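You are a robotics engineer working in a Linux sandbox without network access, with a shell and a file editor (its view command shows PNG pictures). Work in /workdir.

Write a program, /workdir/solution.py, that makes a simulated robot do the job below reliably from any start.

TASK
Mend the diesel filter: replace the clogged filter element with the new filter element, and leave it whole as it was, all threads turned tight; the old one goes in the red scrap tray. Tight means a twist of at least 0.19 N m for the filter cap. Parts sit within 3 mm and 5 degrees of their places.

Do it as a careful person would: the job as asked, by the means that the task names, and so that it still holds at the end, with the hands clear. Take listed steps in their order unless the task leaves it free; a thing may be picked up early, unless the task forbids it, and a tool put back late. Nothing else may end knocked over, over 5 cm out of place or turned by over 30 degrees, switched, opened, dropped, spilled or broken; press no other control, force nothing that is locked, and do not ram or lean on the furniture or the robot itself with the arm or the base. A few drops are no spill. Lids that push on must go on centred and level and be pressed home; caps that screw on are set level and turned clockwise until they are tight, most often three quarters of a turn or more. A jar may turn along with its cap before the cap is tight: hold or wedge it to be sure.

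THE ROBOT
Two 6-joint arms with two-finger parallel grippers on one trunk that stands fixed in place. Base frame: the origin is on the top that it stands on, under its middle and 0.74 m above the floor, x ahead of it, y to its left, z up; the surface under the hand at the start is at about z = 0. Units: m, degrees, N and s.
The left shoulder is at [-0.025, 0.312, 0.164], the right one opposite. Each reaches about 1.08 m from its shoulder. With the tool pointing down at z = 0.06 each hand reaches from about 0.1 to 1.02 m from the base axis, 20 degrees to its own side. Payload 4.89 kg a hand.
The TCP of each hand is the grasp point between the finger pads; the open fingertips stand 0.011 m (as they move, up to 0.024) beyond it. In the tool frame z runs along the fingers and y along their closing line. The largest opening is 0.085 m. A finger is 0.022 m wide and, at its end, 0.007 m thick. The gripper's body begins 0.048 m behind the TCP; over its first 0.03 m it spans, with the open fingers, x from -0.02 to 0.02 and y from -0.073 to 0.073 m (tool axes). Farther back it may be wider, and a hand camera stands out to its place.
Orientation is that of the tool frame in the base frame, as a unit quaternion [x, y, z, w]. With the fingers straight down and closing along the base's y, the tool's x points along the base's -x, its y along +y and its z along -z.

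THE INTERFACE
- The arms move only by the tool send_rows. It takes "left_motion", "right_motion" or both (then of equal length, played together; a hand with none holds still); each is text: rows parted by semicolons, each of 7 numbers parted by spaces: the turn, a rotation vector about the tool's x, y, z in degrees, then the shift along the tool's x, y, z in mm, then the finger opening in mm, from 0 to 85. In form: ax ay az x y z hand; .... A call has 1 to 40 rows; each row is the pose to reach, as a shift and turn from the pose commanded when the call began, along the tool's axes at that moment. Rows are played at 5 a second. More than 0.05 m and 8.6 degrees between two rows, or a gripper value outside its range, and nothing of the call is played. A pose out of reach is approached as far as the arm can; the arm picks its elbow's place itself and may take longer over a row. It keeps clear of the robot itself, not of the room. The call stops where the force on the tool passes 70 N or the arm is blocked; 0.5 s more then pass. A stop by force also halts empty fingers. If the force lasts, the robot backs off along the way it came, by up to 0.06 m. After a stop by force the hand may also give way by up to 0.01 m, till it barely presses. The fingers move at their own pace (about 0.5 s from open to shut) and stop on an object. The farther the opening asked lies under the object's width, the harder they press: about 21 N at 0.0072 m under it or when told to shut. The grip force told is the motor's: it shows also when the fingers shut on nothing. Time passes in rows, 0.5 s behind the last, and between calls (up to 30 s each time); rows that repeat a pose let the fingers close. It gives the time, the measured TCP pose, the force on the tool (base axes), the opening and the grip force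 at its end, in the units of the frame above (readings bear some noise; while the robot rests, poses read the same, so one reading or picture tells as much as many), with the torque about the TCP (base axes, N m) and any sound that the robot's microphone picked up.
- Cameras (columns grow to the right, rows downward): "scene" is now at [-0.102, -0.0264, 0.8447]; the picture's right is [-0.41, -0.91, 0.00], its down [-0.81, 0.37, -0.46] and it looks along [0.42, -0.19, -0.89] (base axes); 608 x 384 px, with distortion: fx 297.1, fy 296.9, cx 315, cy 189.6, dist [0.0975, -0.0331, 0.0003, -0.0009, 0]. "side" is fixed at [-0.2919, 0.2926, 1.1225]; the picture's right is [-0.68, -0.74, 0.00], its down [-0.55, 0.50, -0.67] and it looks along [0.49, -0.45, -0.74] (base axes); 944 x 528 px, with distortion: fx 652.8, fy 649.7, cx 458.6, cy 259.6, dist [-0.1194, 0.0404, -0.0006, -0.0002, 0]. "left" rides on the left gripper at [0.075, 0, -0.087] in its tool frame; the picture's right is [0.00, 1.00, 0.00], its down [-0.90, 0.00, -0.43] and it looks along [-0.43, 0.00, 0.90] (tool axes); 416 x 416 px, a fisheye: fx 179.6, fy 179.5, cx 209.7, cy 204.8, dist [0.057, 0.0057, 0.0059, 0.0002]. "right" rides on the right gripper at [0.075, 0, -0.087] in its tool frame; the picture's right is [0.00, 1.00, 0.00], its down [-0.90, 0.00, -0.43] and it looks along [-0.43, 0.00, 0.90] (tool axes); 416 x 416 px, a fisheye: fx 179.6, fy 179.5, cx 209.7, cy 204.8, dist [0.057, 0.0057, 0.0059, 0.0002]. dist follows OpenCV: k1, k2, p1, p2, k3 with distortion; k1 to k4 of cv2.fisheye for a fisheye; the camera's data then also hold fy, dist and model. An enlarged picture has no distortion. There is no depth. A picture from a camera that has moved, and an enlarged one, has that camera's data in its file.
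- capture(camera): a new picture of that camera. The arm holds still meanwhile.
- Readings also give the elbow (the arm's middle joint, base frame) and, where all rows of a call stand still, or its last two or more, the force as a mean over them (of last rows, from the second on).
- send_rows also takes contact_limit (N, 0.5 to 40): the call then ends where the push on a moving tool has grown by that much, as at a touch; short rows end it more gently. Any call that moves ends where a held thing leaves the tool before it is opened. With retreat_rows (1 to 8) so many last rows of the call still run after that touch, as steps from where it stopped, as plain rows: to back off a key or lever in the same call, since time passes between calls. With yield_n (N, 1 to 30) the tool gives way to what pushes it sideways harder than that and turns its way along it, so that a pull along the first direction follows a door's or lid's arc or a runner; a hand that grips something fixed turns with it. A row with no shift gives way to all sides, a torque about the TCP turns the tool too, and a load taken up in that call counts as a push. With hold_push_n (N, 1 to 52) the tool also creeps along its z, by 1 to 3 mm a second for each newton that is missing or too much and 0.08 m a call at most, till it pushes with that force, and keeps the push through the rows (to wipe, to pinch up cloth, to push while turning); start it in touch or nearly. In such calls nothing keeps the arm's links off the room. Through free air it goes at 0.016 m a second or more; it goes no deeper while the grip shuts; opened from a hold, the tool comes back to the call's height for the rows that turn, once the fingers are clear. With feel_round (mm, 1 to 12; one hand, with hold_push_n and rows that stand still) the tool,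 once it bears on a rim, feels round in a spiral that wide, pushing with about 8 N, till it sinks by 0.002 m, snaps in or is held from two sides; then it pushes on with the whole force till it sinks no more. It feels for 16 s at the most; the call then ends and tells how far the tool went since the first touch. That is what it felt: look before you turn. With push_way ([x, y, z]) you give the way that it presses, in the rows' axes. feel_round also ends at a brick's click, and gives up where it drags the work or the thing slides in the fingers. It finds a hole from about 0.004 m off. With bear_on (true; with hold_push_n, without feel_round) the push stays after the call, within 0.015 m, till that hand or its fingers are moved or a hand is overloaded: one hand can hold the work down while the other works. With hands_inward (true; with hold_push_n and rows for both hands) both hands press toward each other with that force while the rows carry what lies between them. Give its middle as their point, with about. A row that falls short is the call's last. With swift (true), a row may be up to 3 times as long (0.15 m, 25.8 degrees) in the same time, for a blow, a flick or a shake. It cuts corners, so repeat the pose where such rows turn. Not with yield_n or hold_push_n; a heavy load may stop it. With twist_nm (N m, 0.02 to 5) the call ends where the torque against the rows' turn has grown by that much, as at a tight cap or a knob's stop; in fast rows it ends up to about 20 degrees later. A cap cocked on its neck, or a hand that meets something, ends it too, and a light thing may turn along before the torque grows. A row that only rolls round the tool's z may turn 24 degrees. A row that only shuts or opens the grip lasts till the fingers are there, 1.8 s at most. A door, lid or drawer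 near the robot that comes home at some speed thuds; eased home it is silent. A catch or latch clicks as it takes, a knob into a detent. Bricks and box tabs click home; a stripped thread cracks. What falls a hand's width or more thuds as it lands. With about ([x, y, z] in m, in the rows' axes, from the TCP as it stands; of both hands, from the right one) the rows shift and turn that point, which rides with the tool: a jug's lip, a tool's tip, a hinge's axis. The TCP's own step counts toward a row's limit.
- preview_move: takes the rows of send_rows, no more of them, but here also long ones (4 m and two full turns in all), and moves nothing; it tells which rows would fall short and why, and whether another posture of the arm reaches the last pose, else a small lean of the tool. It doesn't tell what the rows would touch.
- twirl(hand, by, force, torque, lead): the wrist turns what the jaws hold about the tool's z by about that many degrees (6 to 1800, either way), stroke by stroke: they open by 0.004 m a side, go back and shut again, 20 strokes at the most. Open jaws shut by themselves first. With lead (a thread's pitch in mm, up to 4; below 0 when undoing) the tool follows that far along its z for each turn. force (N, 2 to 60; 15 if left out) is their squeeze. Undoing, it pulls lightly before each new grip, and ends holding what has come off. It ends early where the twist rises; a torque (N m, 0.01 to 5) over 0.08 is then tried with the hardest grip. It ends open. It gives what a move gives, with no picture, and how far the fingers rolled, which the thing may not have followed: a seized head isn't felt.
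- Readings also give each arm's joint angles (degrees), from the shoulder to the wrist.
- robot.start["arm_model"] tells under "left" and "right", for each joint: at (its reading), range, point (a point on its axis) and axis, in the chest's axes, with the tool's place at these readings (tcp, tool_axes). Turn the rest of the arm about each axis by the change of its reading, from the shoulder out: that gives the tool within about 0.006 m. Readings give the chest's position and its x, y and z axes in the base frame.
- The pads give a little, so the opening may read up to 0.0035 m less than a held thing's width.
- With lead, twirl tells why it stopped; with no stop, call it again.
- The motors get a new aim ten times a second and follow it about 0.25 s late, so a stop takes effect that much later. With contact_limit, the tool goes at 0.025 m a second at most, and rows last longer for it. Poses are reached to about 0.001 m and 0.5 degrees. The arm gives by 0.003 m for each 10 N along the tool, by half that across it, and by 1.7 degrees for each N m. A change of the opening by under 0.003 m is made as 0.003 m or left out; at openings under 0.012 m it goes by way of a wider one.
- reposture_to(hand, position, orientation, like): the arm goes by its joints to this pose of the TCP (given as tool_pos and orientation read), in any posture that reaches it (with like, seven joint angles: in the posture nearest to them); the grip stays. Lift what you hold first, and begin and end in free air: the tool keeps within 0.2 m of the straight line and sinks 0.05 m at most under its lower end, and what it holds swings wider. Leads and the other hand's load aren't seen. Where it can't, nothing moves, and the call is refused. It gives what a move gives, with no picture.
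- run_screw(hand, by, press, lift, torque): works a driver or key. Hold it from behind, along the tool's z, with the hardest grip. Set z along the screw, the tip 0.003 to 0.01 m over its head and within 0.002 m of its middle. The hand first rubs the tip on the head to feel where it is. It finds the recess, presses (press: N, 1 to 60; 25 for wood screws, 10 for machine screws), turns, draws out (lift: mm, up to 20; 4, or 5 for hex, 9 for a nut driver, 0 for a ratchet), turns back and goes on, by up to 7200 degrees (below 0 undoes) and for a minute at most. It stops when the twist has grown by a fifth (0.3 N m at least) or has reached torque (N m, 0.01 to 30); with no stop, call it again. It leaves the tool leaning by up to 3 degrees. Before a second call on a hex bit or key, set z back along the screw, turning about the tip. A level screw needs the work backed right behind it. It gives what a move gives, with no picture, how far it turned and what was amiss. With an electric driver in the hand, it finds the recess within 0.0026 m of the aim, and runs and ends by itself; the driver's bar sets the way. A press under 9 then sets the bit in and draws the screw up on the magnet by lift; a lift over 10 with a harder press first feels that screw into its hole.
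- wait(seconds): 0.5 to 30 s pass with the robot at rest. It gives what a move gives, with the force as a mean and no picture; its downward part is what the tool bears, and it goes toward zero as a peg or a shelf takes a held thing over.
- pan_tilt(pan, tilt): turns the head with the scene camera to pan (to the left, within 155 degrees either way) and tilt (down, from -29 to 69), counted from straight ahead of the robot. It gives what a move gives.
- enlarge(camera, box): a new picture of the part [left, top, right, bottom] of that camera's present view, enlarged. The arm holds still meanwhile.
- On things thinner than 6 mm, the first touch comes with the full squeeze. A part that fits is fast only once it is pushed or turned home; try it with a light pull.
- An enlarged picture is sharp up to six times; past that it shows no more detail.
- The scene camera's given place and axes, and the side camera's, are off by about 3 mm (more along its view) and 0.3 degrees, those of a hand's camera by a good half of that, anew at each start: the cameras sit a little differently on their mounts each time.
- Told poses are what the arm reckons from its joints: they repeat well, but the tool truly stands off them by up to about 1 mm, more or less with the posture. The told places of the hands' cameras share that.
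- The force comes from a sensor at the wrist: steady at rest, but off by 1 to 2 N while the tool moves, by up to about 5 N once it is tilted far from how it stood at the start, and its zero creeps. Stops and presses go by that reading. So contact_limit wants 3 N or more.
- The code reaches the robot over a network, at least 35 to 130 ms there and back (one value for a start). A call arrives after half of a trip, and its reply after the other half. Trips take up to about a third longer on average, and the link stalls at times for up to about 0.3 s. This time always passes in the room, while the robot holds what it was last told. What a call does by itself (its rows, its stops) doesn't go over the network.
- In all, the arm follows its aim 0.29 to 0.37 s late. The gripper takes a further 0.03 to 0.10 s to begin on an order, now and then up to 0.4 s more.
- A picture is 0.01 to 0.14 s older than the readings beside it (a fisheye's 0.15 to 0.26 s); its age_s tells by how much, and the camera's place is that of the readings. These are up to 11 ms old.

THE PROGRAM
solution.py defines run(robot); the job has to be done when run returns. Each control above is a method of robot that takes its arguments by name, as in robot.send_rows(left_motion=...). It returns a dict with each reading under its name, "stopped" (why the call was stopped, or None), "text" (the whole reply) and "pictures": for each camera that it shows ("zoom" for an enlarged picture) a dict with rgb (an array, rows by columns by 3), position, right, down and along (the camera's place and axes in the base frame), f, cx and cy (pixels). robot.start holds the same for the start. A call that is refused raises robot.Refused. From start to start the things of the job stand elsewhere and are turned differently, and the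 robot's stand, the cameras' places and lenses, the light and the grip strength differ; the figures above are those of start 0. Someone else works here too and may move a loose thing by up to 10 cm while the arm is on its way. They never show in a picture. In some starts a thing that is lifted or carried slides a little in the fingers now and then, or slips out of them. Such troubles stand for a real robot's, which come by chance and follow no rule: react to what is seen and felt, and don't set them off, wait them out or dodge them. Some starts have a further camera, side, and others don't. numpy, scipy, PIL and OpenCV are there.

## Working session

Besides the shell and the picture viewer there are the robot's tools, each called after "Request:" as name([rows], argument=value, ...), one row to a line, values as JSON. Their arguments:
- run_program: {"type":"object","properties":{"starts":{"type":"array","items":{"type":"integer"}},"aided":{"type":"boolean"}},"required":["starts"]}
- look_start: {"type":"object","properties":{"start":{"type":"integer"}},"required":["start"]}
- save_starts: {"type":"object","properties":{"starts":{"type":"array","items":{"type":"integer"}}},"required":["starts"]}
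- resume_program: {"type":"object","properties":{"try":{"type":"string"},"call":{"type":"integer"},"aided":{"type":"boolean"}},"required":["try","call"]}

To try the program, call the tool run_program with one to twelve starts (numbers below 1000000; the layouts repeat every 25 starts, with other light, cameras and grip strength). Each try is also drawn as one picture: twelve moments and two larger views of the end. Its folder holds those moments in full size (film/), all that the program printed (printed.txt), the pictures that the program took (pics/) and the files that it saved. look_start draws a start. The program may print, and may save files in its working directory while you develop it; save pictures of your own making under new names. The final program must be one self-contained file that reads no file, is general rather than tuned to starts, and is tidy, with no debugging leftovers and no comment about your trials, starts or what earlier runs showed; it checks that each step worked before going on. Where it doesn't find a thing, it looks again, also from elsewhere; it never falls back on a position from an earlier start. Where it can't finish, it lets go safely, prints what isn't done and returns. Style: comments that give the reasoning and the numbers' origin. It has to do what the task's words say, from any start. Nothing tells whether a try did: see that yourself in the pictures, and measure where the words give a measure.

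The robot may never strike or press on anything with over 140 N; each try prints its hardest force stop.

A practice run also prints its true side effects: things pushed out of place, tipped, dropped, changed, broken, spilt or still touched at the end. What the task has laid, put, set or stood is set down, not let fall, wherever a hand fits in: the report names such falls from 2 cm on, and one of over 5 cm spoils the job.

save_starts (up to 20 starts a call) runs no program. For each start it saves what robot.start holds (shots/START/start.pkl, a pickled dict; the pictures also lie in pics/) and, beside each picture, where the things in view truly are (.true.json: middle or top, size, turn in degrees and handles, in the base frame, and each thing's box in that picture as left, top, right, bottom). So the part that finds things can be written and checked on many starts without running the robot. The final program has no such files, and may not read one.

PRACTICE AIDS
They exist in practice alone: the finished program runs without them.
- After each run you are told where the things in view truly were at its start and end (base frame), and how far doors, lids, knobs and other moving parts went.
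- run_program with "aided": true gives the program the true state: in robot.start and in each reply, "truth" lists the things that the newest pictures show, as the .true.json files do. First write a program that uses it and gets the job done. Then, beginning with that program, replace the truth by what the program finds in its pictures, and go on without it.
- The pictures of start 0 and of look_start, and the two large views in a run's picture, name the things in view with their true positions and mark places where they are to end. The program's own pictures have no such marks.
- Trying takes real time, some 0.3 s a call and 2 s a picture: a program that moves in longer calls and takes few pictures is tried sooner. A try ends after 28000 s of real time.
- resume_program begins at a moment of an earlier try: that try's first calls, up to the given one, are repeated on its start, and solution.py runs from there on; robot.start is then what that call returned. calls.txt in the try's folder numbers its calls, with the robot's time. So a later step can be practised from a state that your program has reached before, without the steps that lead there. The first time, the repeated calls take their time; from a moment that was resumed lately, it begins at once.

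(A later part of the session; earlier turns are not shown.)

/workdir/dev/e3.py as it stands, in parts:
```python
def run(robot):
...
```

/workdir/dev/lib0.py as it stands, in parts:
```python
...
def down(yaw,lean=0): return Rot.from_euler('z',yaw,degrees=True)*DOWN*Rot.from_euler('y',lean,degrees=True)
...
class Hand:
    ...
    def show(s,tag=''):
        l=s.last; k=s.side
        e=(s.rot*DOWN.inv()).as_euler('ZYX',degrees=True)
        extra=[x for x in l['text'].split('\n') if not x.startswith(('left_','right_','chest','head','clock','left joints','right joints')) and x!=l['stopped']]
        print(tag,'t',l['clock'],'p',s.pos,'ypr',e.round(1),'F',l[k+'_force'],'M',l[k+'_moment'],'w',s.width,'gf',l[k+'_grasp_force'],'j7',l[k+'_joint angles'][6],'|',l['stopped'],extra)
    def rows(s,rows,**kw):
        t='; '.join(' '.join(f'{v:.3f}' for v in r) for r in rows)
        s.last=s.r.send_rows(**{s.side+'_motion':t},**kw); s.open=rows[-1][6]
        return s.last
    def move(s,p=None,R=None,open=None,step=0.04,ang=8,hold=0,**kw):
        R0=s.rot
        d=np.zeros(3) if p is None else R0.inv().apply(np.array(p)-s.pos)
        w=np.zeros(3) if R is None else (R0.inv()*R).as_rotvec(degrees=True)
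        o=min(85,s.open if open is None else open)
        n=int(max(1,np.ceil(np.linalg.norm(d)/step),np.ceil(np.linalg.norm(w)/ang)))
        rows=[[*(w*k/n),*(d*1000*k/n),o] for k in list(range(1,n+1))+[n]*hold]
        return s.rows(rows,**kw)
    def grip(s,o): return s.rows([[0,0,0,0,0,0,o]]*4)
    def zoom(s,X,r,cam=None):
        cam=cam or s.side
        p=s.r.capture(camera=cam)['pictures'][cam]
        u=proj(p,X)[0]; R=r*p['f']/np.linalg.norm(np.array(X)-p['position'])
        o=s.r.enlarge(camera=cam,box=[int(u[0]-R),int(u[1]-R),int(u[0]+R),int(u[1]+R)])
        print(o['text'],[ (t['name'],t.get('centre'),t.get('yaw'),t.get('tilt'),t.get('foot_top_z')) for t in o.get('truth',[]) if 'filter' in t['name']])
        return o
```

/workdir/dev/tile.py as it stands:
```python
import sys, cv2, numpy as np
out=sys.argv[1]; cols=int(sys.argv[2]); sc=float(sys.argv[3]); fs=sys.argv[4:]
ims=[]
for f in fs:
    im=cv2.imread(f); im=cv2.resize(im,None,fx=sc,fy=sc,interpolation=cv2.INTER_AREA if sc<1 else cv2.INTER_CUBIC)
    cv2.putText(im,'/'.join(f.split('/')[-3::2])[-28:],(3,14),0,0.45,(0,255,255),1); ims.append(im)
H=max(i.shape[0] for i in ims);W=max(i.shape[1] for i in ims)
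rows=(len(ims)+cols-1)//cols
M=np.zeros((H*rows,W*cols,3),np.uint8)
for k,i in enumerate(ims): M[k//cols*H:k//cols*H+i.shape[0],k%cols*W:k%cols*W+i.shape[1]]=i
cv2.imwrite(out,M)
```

```bash
cd /workdir; grep -v times runs/005_start1/printed.txt | cut -c1-150 | head -18; P=runs/005_start1/pics; python3 - <<'E'
import glob,cv2,subprocess
fs=sorted(glob.glob('runs/005_start1/pics/*zoom.png'))
a=[f for f in fs if cv2.imread(f).shape[1]==416]; b=[f for f in fs if f not in a]
subprocess.run(['python3','dev/tile.py','view/a.png','4','1']+a)
subprocess.run(['python3','dev/tile.py','view/b.png','3','0.65']+b)
E
tail -3 runs/005_start1/calls.txt
```

```text
 t 182.4 p [0.3305 0.1998 0.055 ] ypr [ 0.1 -0.1  0.1] F [-0.4, 0.4, -0.5] M [-0.06, -0.06, 0.01] w 0.0616 gf 37.7 j7 16.7 | None []
capdown t 184.3 p [0.3305 0.1998 0.0478] ypr [ 0.1 -0.   0.1] F [-0.1, 0.0, 1.4] M [-0.01, -0.06, 0.03] w 0.0616 gf 37.9 j7 16.7 | stopped in row 6 (l
 t 194.0 p [ 0.3105 -0.0802  0.1119] ypr [0.1 0.1 0.2] F [-0.4, 0.1, 0.7] M [-0.03, -0.07, 0.0] w 0.0704 gf 0.1 j7 49.7 | None []
grip t 195.7 p [ 0.3104 -0.0802  0.1122] ypr [0.1 0.1 0.2] F [-0.4, 0.3, 1.7] M [-0.07, -0.04, -0.01] w 0.05 gf 34.7 j7 49.7 | None []
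pull t 196.8 p [ 0.3102 -0.08    0.114 ] ypr [0.1 0.1 0.2] F [-0.2, -0.1, -0.2] M [0.0, -0.04, -0.01] w 0.05 gf 34.7 j7 49.7 | None []
pull t 197.9 p [ 0.3103 -0.08    0.116 ] ypr [0.1 0.1 0.2] F [0.3, -0.2, 0.2] M [0.01, 0.04, 0.0] w 0.05 gf 0.1 j7 49.7 | None []
pull t 198.9 p [ 0.3103 -0.0802  0.118 ] ypr [0.1 0.1 0.2] F [0.0, 0.3, -0.8] M [-0.06, -0.02, 0.0] w 0.05 gf 34.3 j7 49.7 | None []
pull t 200.0 p [ 0.3102 -0.08    0.1199] ypr [0.1 0.1 0.2] F [-0.1, 0.4, -0.7] M [-0.08, -0.02, 0.0] w 0.05 gf 34.4 j7 49.7 | None []
pull t 201.1 p [ 0.3104 -0.0802  0.1221] ypr [0.1 0.1 0.2] F [0.1, 0.9, -0.9] M [-0.15, 0.0, 0.0] w 0.05 gf 34.5 j7 49.7 | None []
pull t 202.1 p [ 0.3104 -0.0803  0.124 ] ypr [0.1 0.1 0.2] F [-0.6, 0.3, -0.7] M [-0.06, -0.09, 0.0] w 0.05 gf 33.8 j7 49.7 | None []
pull t 203.2 p [ 0.3104 -0.0801  0.1258] ypr [0.1 0.1 0.2] F [-0.2, 0.3, -1.2] M [-0.06, -0.04, 0.0] w 0.05 gf 33.8 j7 49.7 | None []
pull t 204.2 p [ 0.3102 -0.0799  0.128 ] ypr [0.1 0.1 0.2] F [-0.5, 0.4, -0.8] M [-0.08, -0.09, -0.01] w 0.05 gf 33.7 j7 49.7 | None []
 t 208.3 p [ 0.3104 -0.0802  0.1998] ypr [-0.3  0.2 -0.2] F [-0.2, 0.1, -0.4] M [-0.04, -0.03, -0.02] w 0.05 gf 34.7 j7 49.0 | None []
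 t 210.3 p [ 0.4245 -0.2911  0.2005] ypr [ 0.1 -0.1 -0. ] F [0.5, 0.2, 0.2] M [-0.05, 0.07, 0.0] w 0.05 gf 34.0 j7 53.3 | None []
 t 211.8 p [ 0.4239 -0.2908  0.0992] ypr [ 0.1 -0.2 -0.1] F [-0.3, 0.8, 0.3] M [-0.13, -0.05, -0.02] w 0.05 gf 34.2 j7 53.4 | None []
olddown t 213.9 p [ 0.4249 -0.2908  0.0909] ypr [ 0.1 -0.1  0.1] F [0.4, -0.1, 1.2] M [-0.01, 0.05, 0.01] w 0.05 gf 33.1 j7 53.3 | stopped in row 8 (l
 t 225.7 p [0.2488 0.0741 0.0829] ypr [-0.5  0.   0.1] F [-0.5, 0.0, 0.8] M [-0.01, -0.08, 0.01] w 0.0749 gf 0.1 j7 41.2 | None []
grip t 227.3 p [0.2488 0.0741 0.0832] ypr [-0.5 -0.1  0.1] F [-1.2, 0.2, 1.2] M [0.0, -0.14, 0.01] w 0.0497 gf 33.0 j7 41.2 | None []
211 244.7 s send_rows
212 244.7 s capture
213 244.8 s enlarge
```

View /workdir/view/a.png

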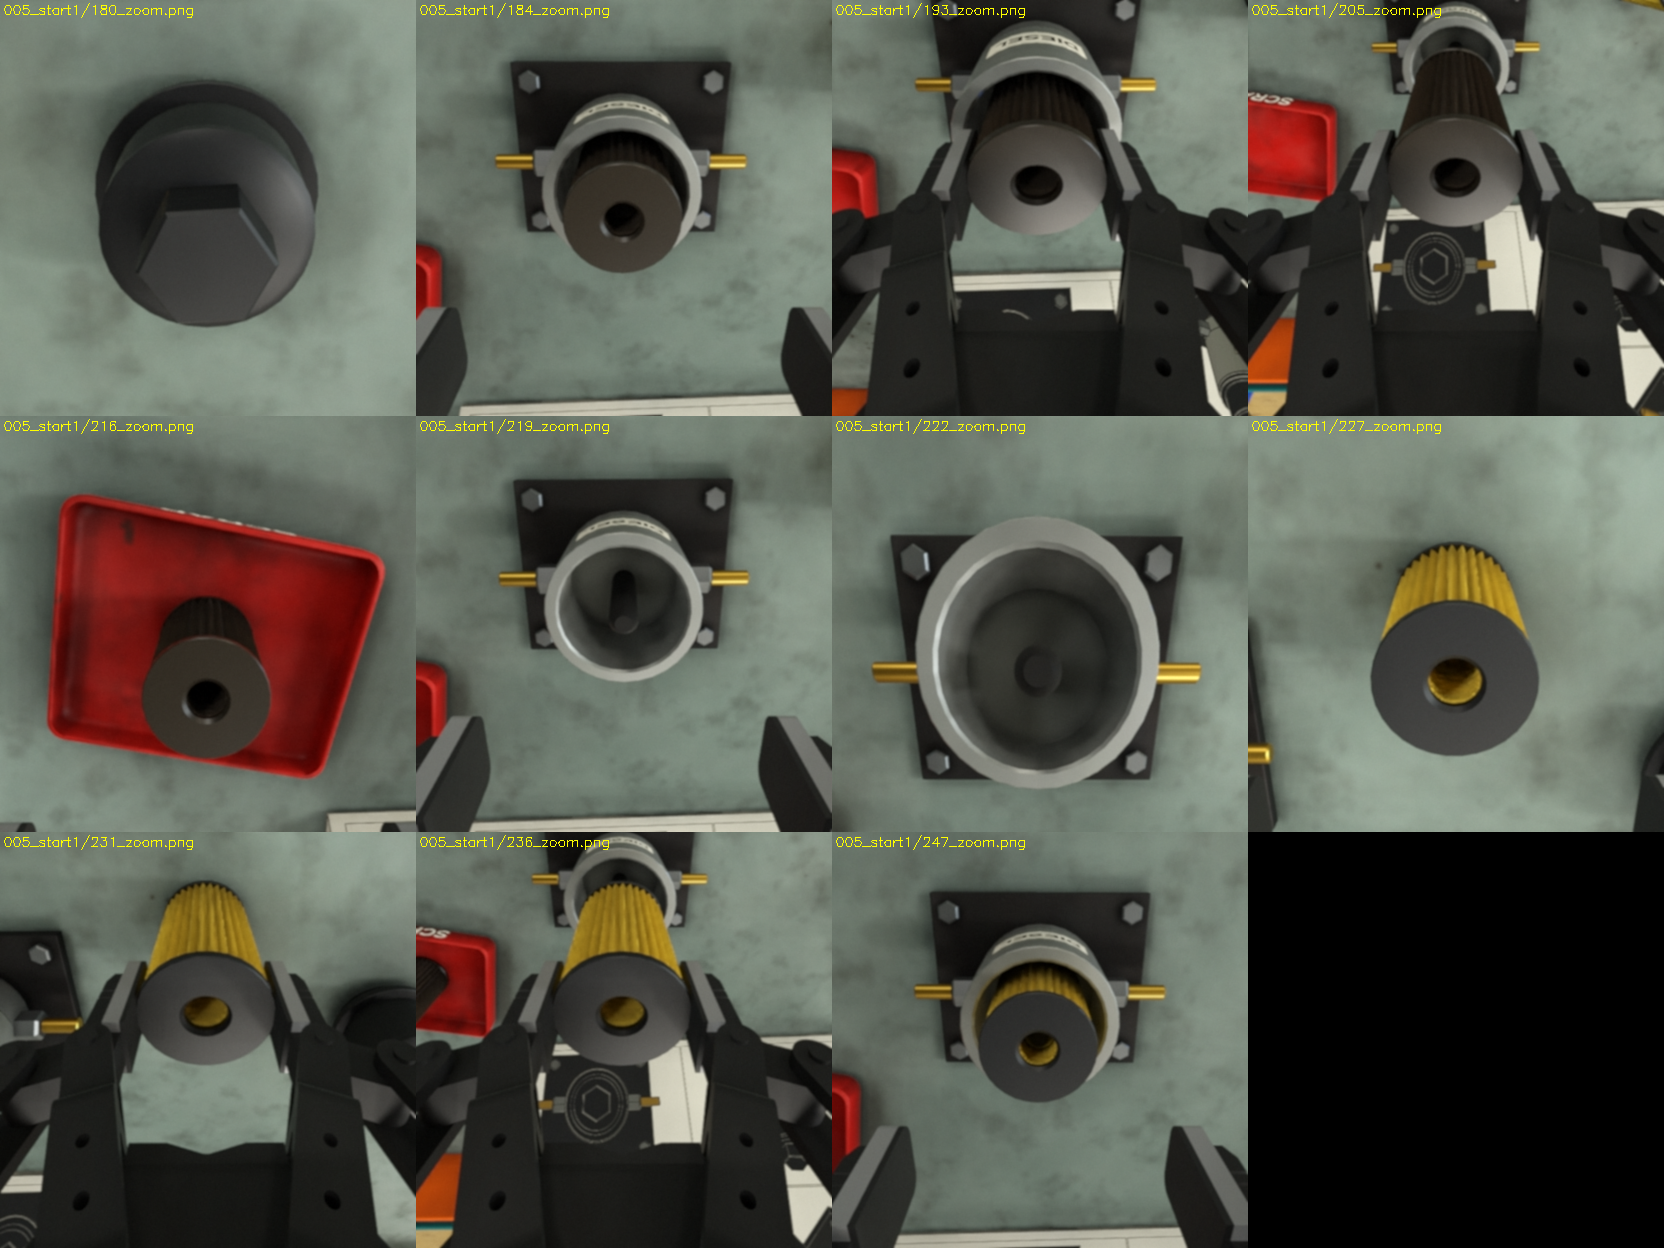

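View /workdir/view/b.png

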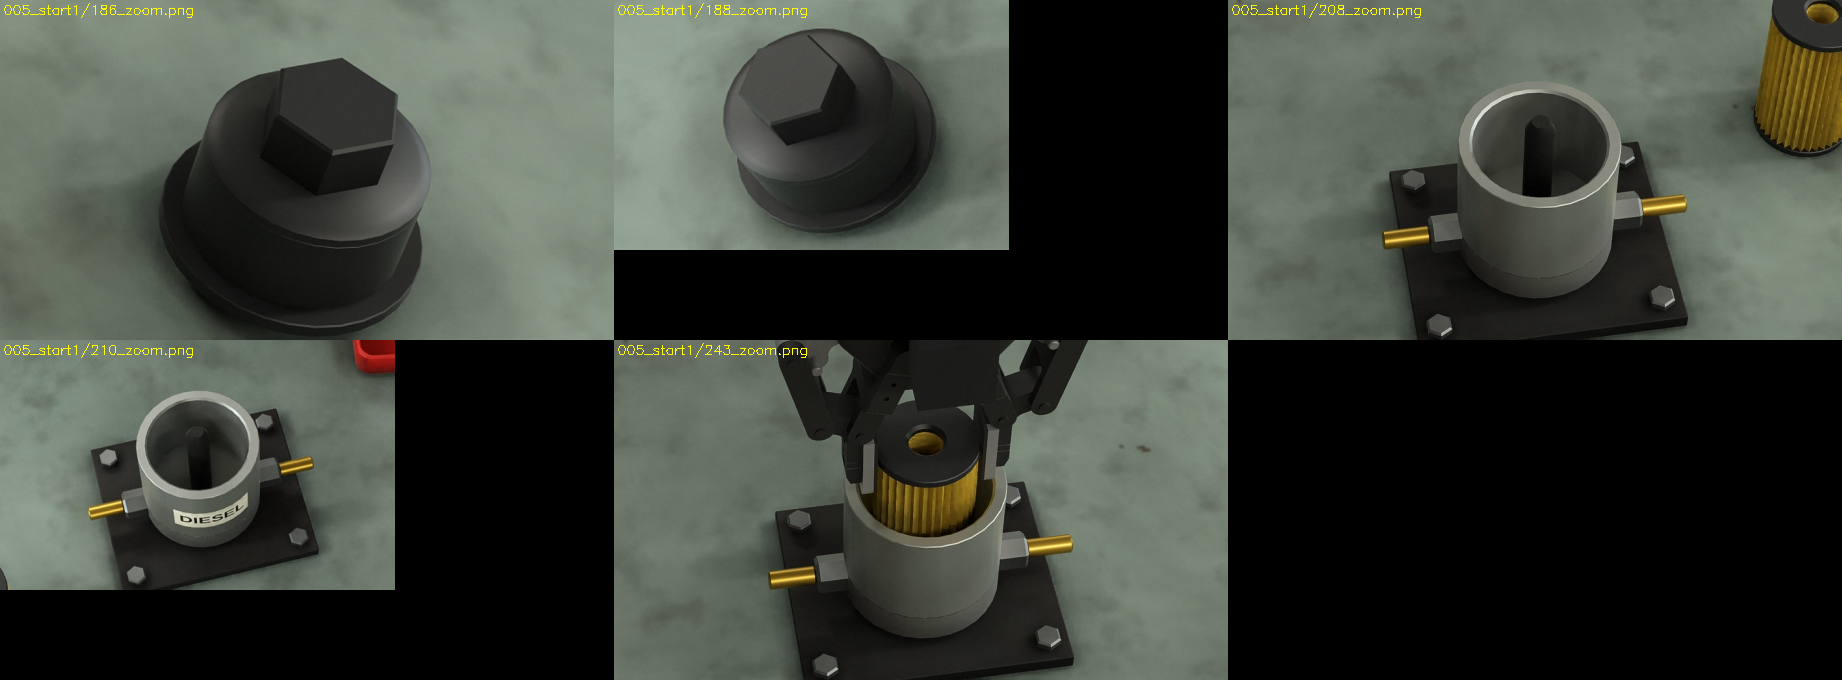

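```bash
cd /workdir; cat > dev/e4.py <<'E'
def run(robot):
    L=Hand(robot,'left'); c=np.array([0.31,-0.08,0.111])
    k=np.array([0.33,0.2,0.033])
    def at(p,z): return [p[0],p[1],z]
    def tr():
        o=robot.capture(camera='left'); print('   ',[ (t['name'],t.get('centre'),t.get('yaw'),t.get('tilt'),t.get('foot_top_z')) for t in o.get('truth',[]) if t['name'] in('filter cap',)])
    L.move(at(k,0.2),down(0),open=85)
    L.move(at(k,0.09),down(0));L.move(at(k,0.043),down(0),step=0.01)
    L.grip(55); L.show('grip')
    L.move(at(k,0.19),down(0)); L.move(at(c,0.19),down(100)); L.move(at(c,0.165),down(100)); tr()
    L.move(at(c,0.115),down(100),step=0.003,contact_limit=6); L.show('on'); tr()
    tot=0
    for st in range(5):
        for j in range(5):
            L.rows([[0,0,10*i,0,0,2.5*10*i/360,55] for i in range(1,7)],twist_nm=0.15,**({'hold_push_n':5} if st==0 else {})); tot+=60; L.show(tot)
            if L.last['stopped']: break
        else:
            tr()
            L.grip(75); L.rows([[0,0,-20*k,0,0,0,75] for k in range(1,16)]); L.grip(55); L.show('regrip'); continue
        break
    tr()
    for j in range(12):
        L.rows([[0,0,1,0,0,0,55]]*3); L.show('fine')
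        if abs(L.last['left_moment'][2])>0.6: break
    tr()
    L.grip(75); L.show(); tr()
E
cat dev/lib0.py dev/e4.py > solution.py
```

```text
(no output)
```

Request:
resume_program(try="005_start1", call=211, aided=true)

```text
start 1: the program ran to its end; ended at 322 s after 45 calls; force stops 0; side effects: none; picture: runs/006_start1/film.png
truly, at the start (base frame, m): new filter element middle [0.249, 0.074, 0.043], turned -17.0 degrees; filter cap middle [0.31, -0.08, 0.111], turned -90.0 degrees; red scrap tray top [0.424, -0.291, 0.004], turned -100.0 degrees; leaflet middle [0.617, -0.003, 0.133], turned -88.0 degrees; scrap tray middle [0.424, -0.291, 0.013], turned -100.0 degrees; sealed diesel additive bottle middle [0.7, -0.58, 0.11], turned -70.0 degrees; silicone can middle [0.88, -0.45, 0.108], turned 69.0 degrees
truly, at the end (base frame, m): new filter element middle [0.31, -0.08, 0.073], turned -17.0 degrees; filter cap middle [0.334, 0.282, 0.034], turned -65.0 degrees; clogged filter element middle [0.424, -0.29, 0.047], turned -90.0 degrees; red scrap tray top [0.424, -0.291, 0.004], turned -100.0 degrees; scrap tray middle [0.424, -0.291, 0.013], turned -100.0 degrees; leaflet middle [0.617, -0.003, 0.133], turned -88.0 degrees
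.03, 0.16] w 0.056 gf 2.1 j7 -150.0 | None []
    [('filter cap', [0.334, 0.282, 0.034], -65.0, 0, [0.0, 0.067])]
regrip t 303.7 p [ 0.3103 -0.0806  0.1048] ypr [100.4   0.    0. ] F [-1.1, 1.9, 8.8] M [-0.07, 0.03, -0.04] w 0.056 gf 1.1 j7 150.0 | None []
660 t 304.7 p [ 0.3106 -0.0815  0.1048] ypr [97.5  0.1 -0.1] F [-0.7, 0.4, 2.1] M [-0.14, -0.1, -0.03] w 0.0556 gf 0.3 j7 147.1 | stopped in row 2 (left hand): the torque grew by the amount asked; the commanded pose is now the measured one []
    [('filter cap', [0.334, 0.282, 0.034], -65.0, 0, [0.0, 0.067])]
fine t 306.0 p [ 0.3106 -0.0814  0.1049] ypr [96.8  0.2  0. ] F [-0.1, 0.8, 0.6] M [-0.12, -0.01, -0.01] w 0.0556 gf 0.1 j7 146.4 | None []
fine t 307.3 p [ 0.3106 -0.0814  0.1049] ypr [95.8  0.2  0. ] F [0.0, 0.5, 0.6] M [-0.09, 0.0, -0.01] w 0.0556 gf 0.1 j7 145.4 | None []
fine t 308.5 p [ 0.3106 -0.0814  0.1049] ypr [94.8  0.2  0. ] F [-0.1, 0.0, 0.9] M [-0.03, -0.03, 0.0] w 0.0556 gf 0.1 j7 144.4 | None []
fine t 309.8 p [ 0.3106 -0.0814  0.1049] ypr [93.8  0.2  0. ] F [-0.3, 0.4, 1.0] M [-0.07, -0.05, 0.0] w 0.0556 gf 0.1 j7 143.4 | None []
fine t 311.0 p [ 0.3106 -0.0814  0.1049] ypr [92.6  0.2  0. ] F [-0.5, -0.1, 0.6] M [0.0, -0.08, -0.02] w 0.0556 gf 0.1 j7 142.2 | None []
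fine t 312.3 p [ 0.3106 -0.0814  0.1049] ypr [91.5  0.2  0. ] F [-0.3, 0.6, 0.5] M [-0.09, -0.05, -0.01] w 0.0556 gf 0.1 j7 141.0 | None []
fine t 313.6 p [ 0.3106 -0.0814  0.1049] ypr [90.8  0.1  0.1] F [0.1, 0.8, 0.3] M [-0.12, 0.0, -0.01] w 0.0556 gf 0.0 j7 140.4 | None []
fine t 314.8 p [ 0.3106 -0.0815  0.1049] ypr [89.8  0.2 -0. ] F [0.0, 0.1, 0.5] M [-0.02, -0.01, -0.01] w 0.0556 gf 0.0 j7 139.4 | None []
fine t 316.1 p [ 0.3106 -0.0815  0.1049] ypr [88.9  0.2 -0. ] F [-0.4, 0.8, 0.6] M [-0.12, -0.06, -0.01] w 0.0556 gf 0.0 j7 138.4 | None []
fine t 317.3 p [ 0.3106 -0.0815  0.1049] ypr [87.7  0.2 -0. ] F [-0.9, 0.3, 0.6] M [-0.06, -0.11, -0.01] w 0.0556 gf 0.1 j7 137.4 | None []
fine t 318.6 p [ 0.3106 -0.0815  0.1049] ypr [86.8  0.2 -0. ] F [-0.2, -0.1, 0.6] M [-0.01, -0.02, 0.0] w 0.0556 gf 0.0 j7 136.4 | None []
fine t 319.9 p [ 0.3106 -0.0815  0.1049] ypr [85.5  0.2 -0. ] F [-0.2, 0.6, 0.7] M [-0.08, -0.02, 0.0] w 0.0556 gf 0.1 j7 135.2 | None []
    [('filter cap', [0.334, 0.282, 0.034], -65.0, 0, [0.0, 0.067])]
 t 321.6 p [ 0.3106 -0.0815  0.1048] ypr [85.7  0.2 -0. ] F [0.0, 0.3, 0.3] M [-0.05, 0.0, 0.0] w 0.0756 gf 0.0 j7 135.2 | None []
    [('filter cap', [0.334, 0.282, 0.034], -65.0, 0, [0.0, 0.067])]
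```

```bash
cd /workdir; cut -c1-230 runs/006_start1/printed.txt | head -34
```

```text
grip t 257.0 p [0.3333 0.202  0.0567] ypr [-0.2 -0.2  3. ] F [-0.7, 8.3, 39.1] M [1.66, 0.09, -0.05] w 0.0641 gf 16.1 j7 18.0 | None []
    [('filter cap', [0.334, 0.282, 0.034], -65.0, 0, [0.0, 0.067])]
on t 266.7 p [ 0.3098 -0.0804  0.1151] ypr [100.4   0.3  -0.2] F [-0.1, 0.6, 0.6] M [-0.1, -0.01, 0.0] w 0.0553 gf 0.2 j7 150.0 | None []
    [('filter cap', [0.334, 0.282, 0.034], -65.0, 0, [0.0, 0.067])]
60 t 268.7 p [ 0.3098 -0.0804  0.1073] ypr [40.2 -0.   0.1] F [-0.5, -0.1, 1.1] M [0.0, -0.08, -0.01] w 0.0553 gf 0.0 j7 89.9 | None []
120 t 270.9 p [ 0.3103 -0.0813  0.1046] ypr [-19.9  -0.3  -0.3] F [1.8, -0.3, 4.9] M [-0.15, -0.03, 0.05] w 0.0556 gf 0.8 j7 29.7 | None []
180 t 273.2 p [ 0.3095 -0.0808  0.1049] ypr [-79.7  -0.2  -0. ] F [-0.5, 1.0, 6.1] M [0.04, -0.01, 0.09] w 0.0556 gf 0.6 j7 -30.1 | None []
240 t 275.4 p [ 0.3098 -0.081   0.1048] ypr [-139.7    0.     0. ] F [-0.8, 0.0, 6.7] M [0.0, 0.02, 0.09] w 0.0556 gf 0.7 j7 -90.0 | None []
300 t 277.3 p [ 0.3104 -0.0807  0.1048] ypr [160.3   0.    0. ] F [-0.6, 0.1, 6.4] M [-0.06, -0.05, 0.07] w 0.0556 gf 0.8 j7 -150.1 | None []
    [('filter cap', [0.334, 0.282, 0.034], -65.0, 0, [0.0, 0.067])]
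regrip t 285.2 p [ 0.3097 -0.0805  0.1048] ypr [100.1  -0.2  -0. ] F [-1.4, 1.8, 5.8] M [-0.1, -0.09, 0.03] w 0.0556 gf 1.1 j7 149.8 | None []
360 t 287.8 p [ 0.3098 -0.0803  0.1048] ypr [40.5  0.3 -0. ] F [-0.7, 2.0, 6.2] M [-0.05, -0.08, 0.11] w 0.0556 gf 1.6 j7 90.1 | None []
420 t 289.7 p [ 0.3103 -0.0812  0.1047] ypr [-19.7  -0.1  -0.1] F [1.1, -0.8, 5.8] M [-0.06, -0.05, 0.1] w 0.0556 gf 1.3 j7 29.9 | None []
480 t 292.3 p [ 0.31   -0.0811  0.1048] ypr [-79.5  -0.3  -0. ] F [-0.2, 0.3, 9.0] M [0.01, 0.05, 0.15] w 0.0556 gf 1.4 j7 -29.9 | None []
540 t 294.2 p [ 0.31   -0.0813  0.1047] ypr [-139.5   -0.1    0.2] F [-1.2, 0.9, 8.6] M [-0.13, 0.06, 0.15] w 0.056 gf 1.0 j7 -89.9 | None []
600 t 296.3 p [ 0.3101 -0.0813  0.1046] ypr [160.4   0.2   0.3] F [-1.5, -1.3, 8.7] M [-0.09, 0.03, 0.16] w 0.056 gf 2.1 j7 -150.0 | None []
    [('filter cap', [0.334, 0.282, 0.034], -65.0, 0, [0.0, 0.067])]
regrip t 303.7 p [ 0.3103 -0.0806  0.1048] ypr [100.4   0.    0. ] F [-1.1, 1.9, 8.8] M [-0.07, 0.03, -0.04] w 0.056 gf 1.1 j7 150.0 | None []
660 t 304.7 p [ 0.3106 -0.0815  0.1048] ypr [97.5  0.1 -0.1] F [-0.7, 0.4, 2.1] M [-0.14, -0.1, -0.03] w 0.0556 gf 0.3 j7 147.1 | stopped in row 2 (left hand): the torque grew by the amount asked; the commanded pose is now the mea
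    [('filter cap', [0.334, 0.282, 0.034], -65.0, 0, [0.0, 0.067])]
fine t 306.0 p [ 0.3106 -0.0814  0.1049] ypr [96.8  0.2  0. ] F [-0.1, 0.8, 0.6] M [-0.12, -0.01, -0.01] w 0.0556 gf 0.1 j7 146.4 | None []
fine t 307.3 p [ 0.3106 -0.0814  0.1049] ypr [95.8  0.2  0. ] F [0.0, 0.5, 0.6] M [-0.09, 0.0, -0.01] w 0.0556 gf 0.1 j7 145.4 | None []
fine t 308.5 p [ 0.3106 -0.0814  0.1049] ypr [94.8  0.2  0. ] F [-0.1, 0.0, 0.9] M [-0.03, -0.03, 0.0] w 0.0556 gf 0.1 j7 144.4 | None []
fine t 309.8 p [ 0.3106 -0.0814  0.1049] ypr [93.8  0.2  0. ] F [-0.3, 0.4, 1.0] M [-0.07, -0.05, 0.0] w 0.0556 gf 0.1 j7 143.4 | None []
fine t 311.0 p [ 0.3106 -0.0814  0.1049] ypr [92.6  0.2  0. ] F [-0.5, -0.1, 0.6] M [0.0, -0.08, -0.02] w 0.0556 gf 0.1 j7 142.2 | None []
fine t 312.3 p [ 0.3106 -0.0814  0.1049] ypr [91.5  0.2  0. ] F [-0.3, 0.6, 0.5] M [-0.09, -0.05, -0.01] w 0.0556 gf 0.1 j7 141.0 | None []
fine t 313.6 p [ 0.3106 -0.0814  0.1049] ypr [90.8  0.1  0.1] F [0.1, 0.8, 0.3] M [-0.12, 0.0, -0.01] w 0.0556 gf 0.0 j7 140.4 | None []
fine t 314.8 p [ 0.3106 -0.0815  0.1049] ypr [89.8  0.2 -0. ] F [0.0, 0.1, 0.5] M [-0.02, -0.01, -0.01] w 0.0556 gf 0.0 j7 139.4 | None []
fine t 316.1 p [ 0.3106 -0.0815  0.1049] ypr [88.9  0.2 -0. ] F [-0.4, 0.8, 0.6] M [-0.12, -0.06, -0.01] w 0.0556 gf 0.0 j7 138.4 | None []
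fine t 317.3 p [ 0.3106 -0.0815  0.1049] ypr [87.7  0.2 -0. ] F [-0.9, 0.3, 0.6] M [-0.06, -0.11, -0.01] w 0.0556 gf 0.1 j7 137.4 | None []
fine t 318.6 p [ 0.3106 -0.0815  0.1049] ypr [86.8  0.2 -0. ] F [-0.2, -0.1, 0.6] M [-0.01, -0.02, 0.0] w 0.0556 gf 0.0 j7 136.4 | None []
fine t 319.9 p [ 0.3106 -0.0815  0.1049] ypr [85.5  0.2 -0. ] F [-0.2, 0.6, 0.7] M [-0.08, -0.02, 0.0] w 0.0556 gf 0.1 j7 135.2 | None []
    [('filter cap', [0.334, 0.282, 0.034], -65.0, 0, [0.0, 0.067])]
 t 321.6 p [ 0.3106 -0.0815  0.1048] ypr [85.7  0.2 -0. ] F [0.0, 0.3, 0.3] M [-0.05, 0.0, 0.0] w 0.0756 gf 0.0 j7 135.2 | None []
```

```bash
cd /workdir; ls runs/006_start1/film; sed -n 209,219p runs/006_start1/calls.txt; python3 dev/tile.py view/a.png 3 0.6 $(ls runs/006_start1/film/*.png | head -3)
```

```text
00_177s.png
01_186s.png
02_196s.png
03_209s.png
04_220s.png
05_232s.png
06_258s.png
07_273s.png
08_288s.png
09_304s.png
10_320s.png
11_322s.png
209 242.7 s enlarge
210 244.3 s send_rows
211 245.6 s send_rows
212 247.8 s send_rows
213 249.1 s send_rows
214 250.8 s send_rows
215 257.0 s send_rows
216 258.5 s send_rows
217 261.8 s send_rows
218 262.6 s send_rows
219 262.7 s capture
```

View /workdir/runs/006_start1/film.png

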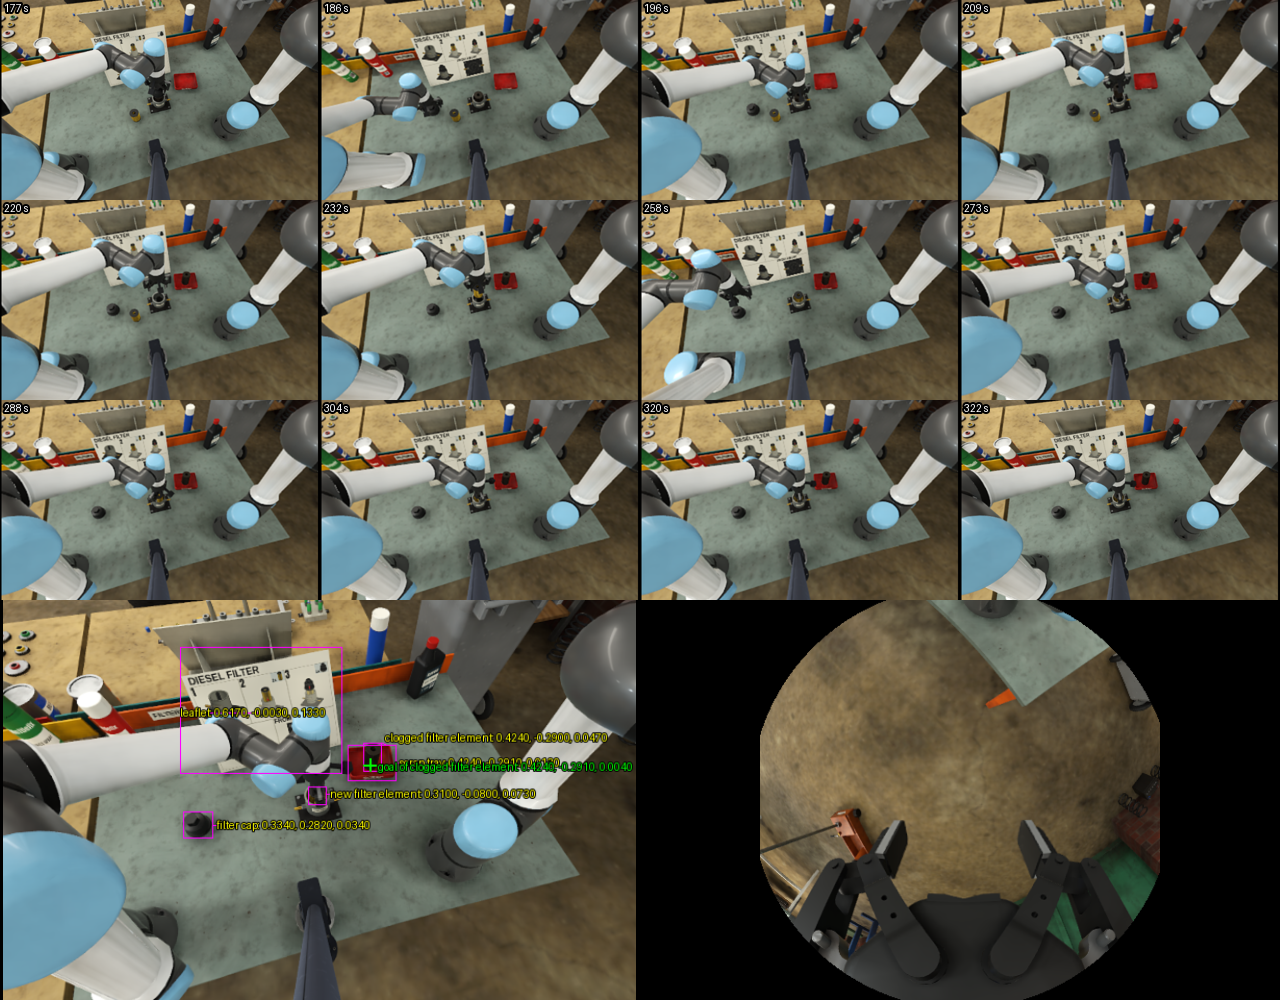

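```bash
cd /workdir; python3 - <<'E'
s=open('dev/e4.py').read()
s=s.replace("if t['name'] in('filter cap',)])","if t['name'] in('filter cap',)]); return [np.array(t['centre']) for t in o['truth'] if t['name']=='filter cap'][0]")
s=s.replace("""    L.move(at(k,0.2),down(0),open=85)
    L.move(at(k,0.09),down(0));L.move(at(k,0.043),down(0),step=0.01)""","""    k=tr(); L.move(at(k,0.2),down(0),open=85); k=tr()
    L.move(at(k,0.15),down(0)); k=tr()
    L.move(at(k,0.11),down(0)); k=tr();L.move(at(k,0.11),down(0)); k=tr();L.move(at(k,0.043),down(0),step=0.005,contact_limit=6); tr()""")
open('dev/e4.py','w').write(s)
E
cat dev/lib0.py dev/e4.py > solution.py
```

```text
(no output)
```

Request:
resume_program(try="005_start1", call=211, aided=true)

```text
start 1: the program ran to its end; ended at 338 s after 64 calls; force stops 0; side effects: none; picture: runs/007_start1/film.png
truly, at the start (base frame, m): new filter element middle [0.249, 0.074, 0.043], turned -17.0 degrees; filter cap middle [0.31, -0.08, 0.111], turned -90.0 degrees; red scrap tray top [0.424, -0.291, 0.004], turned -100.0 degrees; leaflet middle [0.617, -0.003, 0.133], turned -88.0 degrees; scrap tray middle [0.424, -0.291, 0.013], turned -100.0 degrees; sealed diesel additive bottle middle [0.7, -0.58, 0.11], turned -70.0 degrees; silicone can middle [0.88, -0.45, 0.108], turned 69.0 degrees
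truly, at the end (base frame, m): new filter element middle [0.31, -0.08, 0.073], turned -17.0 degrees; filter cap middle [0.31, -0.08, 0.111], turned 44.0 degrees; clogged filter element middle [0.424, -0.29, 0.047], turned -90.0 degrees; red scrap tray top [0.424, -0.291, 0.004], turned -100.0 degrees; scrap tray middle [0.424, -0.291, 0.013], turned -100.0 degrees; leaflet middle [0.617, -0.003, 0.133], turned -88.0 degrees
] M [0.0, -0.02, 0.04] w 0.0616 gf 23.2 j7 89.8 | None []
1020 t 318.9 p [ 0.3095 -0.0799  0.1226] ypr [-20.    0.    0.2] F [-4.0, 1.6, 3.8] M [-0.09, -0.01, 0.05] w 0.0616 gf 23.0 j7 29.7 | None []
1080 t 320.8 p [ 0.3098 -0.0795  0.1223] ypr [-69.2  -0.    0.2] F [-0.5, -0.5, 0.9] M [-0.05, -0.03, -0.26] w 0.0616 gf 23.0 j7 -19.6 | stopped in row 6 (left hand): the torque grew by the amount asked; the commanded pose is now the measured one []
    [('filter cap', [0.31, -0.08, 0.111], 54.0, 0, [0.077, 0.144])]
fine t 322.1 p [ 0.3098 -0.0795  0.1223] ypr [-69.1  -0.    0.2] F [-0.4, -0.1, 0.5] M [-0.03, -0.05, 0.25] w 0.0616 gf 23.2 j7 -19.5 | None []
fine t 323.4 p [ 0.3098 -0.0795  0.1223] ypr [-70.3  -0.    0.2] F [-0.2, 0.6, 0.6] M [-0.1, -0.02, 0.3] w 0.0616 gf 23.3 j7 -20.7 | None []
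fine t 324.7 p [ 0.3098 -0.0795  0.1223] ypr [-71.2  -0.    0.2] F [0.2, 0.1, 0.3] M [-0.06, 0.04, 0.29] w 0.0616 gf 22.8 j7 -21.6 | None []
fine t 325.9 p [ 0.3099 -0.0795  0.1223] ypr [-72.2   0.    0.3] F [0.0, 0.2, 0.4] M [-0.08, 0.01, 0.32] w 0.0616 gf 22.9 j7 -22.5 | None []
fine t 327.2 p [ 0.3099 -0.0795  0.1223] ypr [-73.1  -0.    0.2] F [0.3, -0.2, 0.7] M [-0.03, 0.05, 0.32] w 0.0616 gf 22.8 j7 -23.5 | None []
fine t 328.4 p [ 0.3099 -0.0795  0.1223] ypr [-74.   -0.    0.2] F [0.0, 0.4, 0.6] M [-0.1, -0.01, 0.34] w 0.0616 gf 23.0 j7 -24.4 | None []
fine t 329.7 p [ 0.3099 -0.0795  0.1222] ypr [-75.   -0.1   0.2] F [0.1, 0.4, 0.5] M [-0.09, 0.01, 0.33] w 0.0616 gf 23.1 j7 -25.4 | None []
fine t 331.0 p [ 0.3099 -0.0795  0.1222] ypr [-75.9  -0.1   0.2] F [-0.1, 0.1, 0.4] M [-0.04, -0.02, 0.34] w 0.0616 gf 23.1 j7 -26.3 | None []
fine t 332.2 p [ 0.3099 -0.0795  0.1222] ypr [-77.2  -0.1   0.2] F [-0.2, 0.1, 0.6] M [-0.06, -0.03, 0.33] w 0.0616 gf 23.2 j7 -27.6 | None []
fine t 333.5 p [ 0.3099 -0.0795  0.1222] ypr [-78.2  -0.1   0.2] F [-0.2, -0.1, 0.9] M [-0.04, -0.02, 0.34] w 0.0616 gf 22.9 j7 -28.6 | None []
fine t 334.7 p [ 0.3099 -0.0795  0.1222] ypr [-79.1  -0.1   0.2] F [-0.2, 0.1, 1.0] M [-0.04, -0.02, 0.34] w 0.0616 gf 22.4 j7 -29.5 | None []
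fine t 336.0 p [ 0.3099 -0.0795  0.1222] ypr [-80.   -0.1   0.2] F [-0.4, -0.3, 0.5] M [-0.02, -0.05, 0.35] w 0.0616 gf 23.2 j7 -30.4 | None []
    [('filter cap', [0.31, -0.08, 0.111], 44.0, 0, [0.077, 0.144])]
 t 337.7 p [ 0.3099 -0.0795  0.1222] ypr [-80.6  -0.1   0.2] F [-0.1, -0.3, 0.4] M [0.03, -0.01, 0.02] w 0.0756 gf 0.2 j7 -31.0 | None []
    [('filter cap', [0.31, -0.08, 0.111], 44.0, 0, [0.077, 0.144])]
```

```bash
cd /workdir; cut -c1-190 runs/007_start1/printed.txt | head -42
```

```text
    [('filter cap', [0.331, 0.2, 0.034], -60.0, 0, [0.0, 0.067])]
    [('filter cap', [0.331, 0.2, 0.034], -60.0, 0, [0.0, 0.067])]
    [('filter cap', [0.331, 0.2, 0.034], -60.0, 0, [0.0, 0.067])]
    [('filter cap', [0.326, 0.245, 0.034], -60.0, 0, [0.0, 0.067])]
    [('filter cap', [0.324, 0.268, 0.034], -60.0, 0, [0.0, 0.067])]
    [('filter cap', [0.324, 0.268, 0.034], -60.0, 0, [0.0, 0.067])]
grip t 256.7 p [0.3237 0.2691 0.0439] ypr [0.  0.3 0. ] F [0.3, 0.4, 1.7] M [0.06, -0.01, 0.0] w 0.0616 gf 29.9 j7 3.6 | None []
    [('filter cap', [0.31, -0.08, 0.153], 43.0, 0, [0.119, 0.187])]
on t 265.8 p [ 0.3099 -0.0803  0.1305] ypr [100.   -0.1  -0.1] F [0.0, 0.1, 0.9] M [-0.01, 0.05, -0.01] w 0.0616 gf 23.4 j7 149.6 | stopped in row 14 (left hand): the force on the tool chang
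    [('filter cap', [0.31, -0.08, 0.118], 43.0, 0, [0.085, 0.152])]
60 t 267.7 p [ 0.3098 -0.0802  0.1301] ypr [40.1 -0.1 -0. ] F [-0.7, 1.7, 6.4] M [-0.01, 0.06, 0.06] w 0.0616 gf 23.3 j7 89.7 | None []
120 t 269.6 p [ 0.3099 -0.0799  0.1296] ypr [-20.   -0.1  -0.1] F [-0.5, 1.0, 3.5] M [0.0, 0.02, 0.03] w 0.0616 gf 23.7 j7 29.6 | None []
180 t 271.4 p [ 0.31   -0.0798  0.1292] ypr [-80.   -0.1  -0.1] F [-1.1, 2.3, 6.1] M [-0.12, -0.05, 0.04] w 0.0616 gf 24.0 j7 -30.6 | None []
240 t 273.5 p [ 0.3103 -0.0797  0.129 ] ypr [-140.    -0.1   -0.1] F [-0.6, 1.2, 4.2] M [-0.07, -0.05, 0.03] w 0.0616 gf 23.2 j7 -90.5 | None []
300 t 275.4 p [ 0.3103 -0.0798  0.1285] ypr [159.9  -0.1  -0.1] F [0.0, 0.4, 3.7] M [0.0, 0.03, 0.04] w 0.0616 gf 23.8 j7 -150.5 | None []
    [('filter cap', [0.31, -0.08, 0.116], 103.0, 0, [0.083, 0.15])]
regrip t 282.4 p [ 0.3103 -0.0801  0.1272] ypr [100.1   0.1  -0.1] F [-0.1, 0.2, 0.9] M [-0.04, 0.0, -0.01] w 0.0619 gf 30.0 j7 149.7 | None []
360 t 284.3 p [ 0.3101 -0.08    0.1268] ypr [40.   0.1  0. ] F [-0.1, 0.7, 0.9] M [-0.07, 0.01, -0.01] w 0.0619 gf 29.9 j7 89.6 | None []
420 t 286.2 p [ 0.3098 -0.0799  0.1266] ypr [-20.    0.1  -0. ] F [-0.2, 0.5, 0.5] M [-0.05, -0.02, 0.05] w 0.0619 gf 30.0 j7 29.6 | None []
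480 t 288.1 p [ 0.31   -0.0797  0.1262] ypr [-79.9   0.2   0. ] F [0.4, 0.6, 0.0] M [-0.08, 0.05, 0.02] w 0.0619 gf 29.8 j7 -30.3 | None []
540 t 290.0 p [ 0.3104 -0.08    0.1256] ypr [-140.     0.1    0. ] F [0.0, 0.4, 0.5] M [-0.07, -0.04, 0.01] w 0.0619 gf 29.5 j7 -90.4 | None []
600 t 291.8 p [ 0.3104 -0.0802  0.1252] ypr [160.    0.1  -0. ] F [0.0, 0.3, 0.2] M [-0.1, -0.02, 0.04] w 0.0619 gf 29.9 j7 -150.5 | None []
    [('filter cap', [0.31, -0.08, 0.114], 163.0, 0, [0.081, 0.148])]
regrip t 298.9 p [ 0.3103 -0.0804  0.1253] ypr [100.2  -0.3   0.2] F [-1.2, -3.4, 0.3] M [-0.04, 0.03, 0.01] w 0.0616 gf 30.0 j7 149.8 | None []
660 t 300.7 p [ 0.3098 -0.0803  0.1249] ypr [40.2 -0.1  0.2] F [-1.9, -3.2, 0.1] M [-0.07, -0.04, 0.04] w 0.0616 gf 30.2 j7 89.9 | None []
720 t 302.6 p [ 0.3098 -0.0797  0.1246] ypr [-20.   -0.1   0.2] F [-3.4, 0.7, 1.3] M [-0.07, 0.03, 0.06] w 0.0616 gf 30.4 j7 29.7 | None []
780 t 304.4 p [ 0.3102 -0.0794  0.1242] ypr [-79.9  -0.1   0.2] F [-0.6, 0.6, 0.8] M [-0.16, -0.08, 0.05] w 0.0616 gf 30.2 j7 -30.3 | None []
840 t 306.3 p [ 0.3106 -0.0794  0.1238] ypr [-139.8   -0.1    0.2] F [-0.2, 0.2, 0.6] M [-0.07, -0.09, 0.03] w 0.0616 gf 30.2 j7 -90.4 | None []
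900 t 308.2 p [ 0.3107 -0.0799  0.1233] ypr [160.2  -0.1   0.2] F [-0.2, 0.4, 0.4] M [-0.1, 0.0, 0.02] w 0.0616 gf 30.7 j7 -150.3 | None []
    [('filter cap', [0.31, -0.08, 0.112], -137.0, 0, [0.079, 0.146])]
regrip t 315.2 p [ 0.3103 -0.0806  0.1235] ypr [100.1  -0.    0.2] F [-1.5, -3.2, 2.3] M [-0.01, 0.03, 0.02] w 0.0616 gf 23.0 j7 149.6 | None []
960 t 317.1 p [ 0.3095 -0.0804  0.1231] ypr [40.2  0.   0.3] F [-2.2, -3.0, 2.0] M [0.0, -0.02, 0.04] w 0.0616 gf 23.2 j7 89.8 | None []
1020 t 318.9 p [ 0.3095 -0.0799  0.1226] ypr [-20.    0.    0.2] F [-4.0, 1.6, 3.8] M [-0.09, -0.01, 0.05] w 0.0616 gf 23.0 j7 29.7 | None []
1080 t 320.8 p [ 0.3098 -0.0795  0.1223] ypr [-69.2  -0.    0.2] F [-0.5, -0.5, 0.9] M [-0.05, -0.03, -0.26] w 0.0616 gf 23.0 j7 -19.6 | stopped in row 6 (left hand): the torque grew by the 
    [('filter cap', [0.31, -0.08, 0.111], 54.0, 0, [0.077, 0.144])]
fine t 322.1 p [ 0.3098 -0.0795  0.1223] ypr [-69.1  -0.    0.2] F [-0.4, -0.1, 0.5] M [-0.03, -0.05, 0.25] w 0.0616 gf 23.2 j7 -19.5 | None []
fine t 323.4 p [ 0.3098 -0.0795  0.1223] ypr [-70.3  -0.    0.2] F [-0.2, 0.6, 0.6] M [-0.1, -0.02, 0.3] w 0.0616 gf 23.3 j7 -20.7 | None []
fine t 324.7 p [ 0.3098 -0.0795  0.1223] ypr [-71.2  -0.    0.2] F [0.2, 0.1, 0.3] M [-0.06, 0.04, 0.29] w 0.0616 gf 22.8 j7 -21.6 | None []
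fine t 325.9 p [ 0.3099 -0.0795  0.1223] ypr [-72.2   0.    0.3] F [0.0, 0.2, 0.4] M [-0.08, 0.01, 0.32] w 0.0616 gf 22.9 j7 -22.5 | None []
fine t 327.2 p [ 0.3099 -0.0795  0.1223] ypr [-73.1  -0.    0.2] F [0.3, -0.2, 0.7] M [-0.03, 0.05, 0.32] w 0.0616 gf 22.8 j7 -23.5 | None []
fine t 328.4 p [ 0.3099 -0.0795  0.1223] ypr [-74.   -0.    0.2] F [0.0, 0.4, 0.6] M [-0.1, -0.01, 0.34] w 0.0616 gf 23.0 j7 -24.4 | None []
fine t 329.7 p [ 0.3099 -0.0795  0.1222] ypr [-75.   -0.1   0.2] F [0.1, 0.4, 0.5] M [-0.09, 0.01, 0.33] w 0.0616 gf 23.1 j7 -25.4 | None []
```

```bash
cd /workdir; tail -4 runs/007_start1/calls.txt; cat > dev/e5.py <<'E'
def run(robot):
    L=Hand(robot,'left')
    def tr():
        o=robot.capture(camera='left'); print('   ',[ (t['name'],t.get('centre'),t.get('yaw'),t.get('tilt'),t.get('foot_top_z')) for t in o.get('truth',[]) if t['name'] in('filter cap',)])
    for o in (58,55,50,40,20,0):
        L.grip(o); print(o,L.width,L.last['left_grasp_force'])
    for j in range(25):
        L.rows([[0,0,4,0,0,0,0]]*3); print(4*j+4,L.last['left_moment'][2],L.last['left_force'][2],L.last['left_grasp_force'],L.last['stopped'],[x for x in L.last['text'].split('\n') if 'sound' in x])
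        if j%6==5: tr()
    print(list(L.last))
E
cat dev/lib0.py dev/e5.py > solution.py
```

```text
272 336.0 s send_rows
273 336.1 s capture
274 337.7 s send_rows
275 337.8 s capture
```

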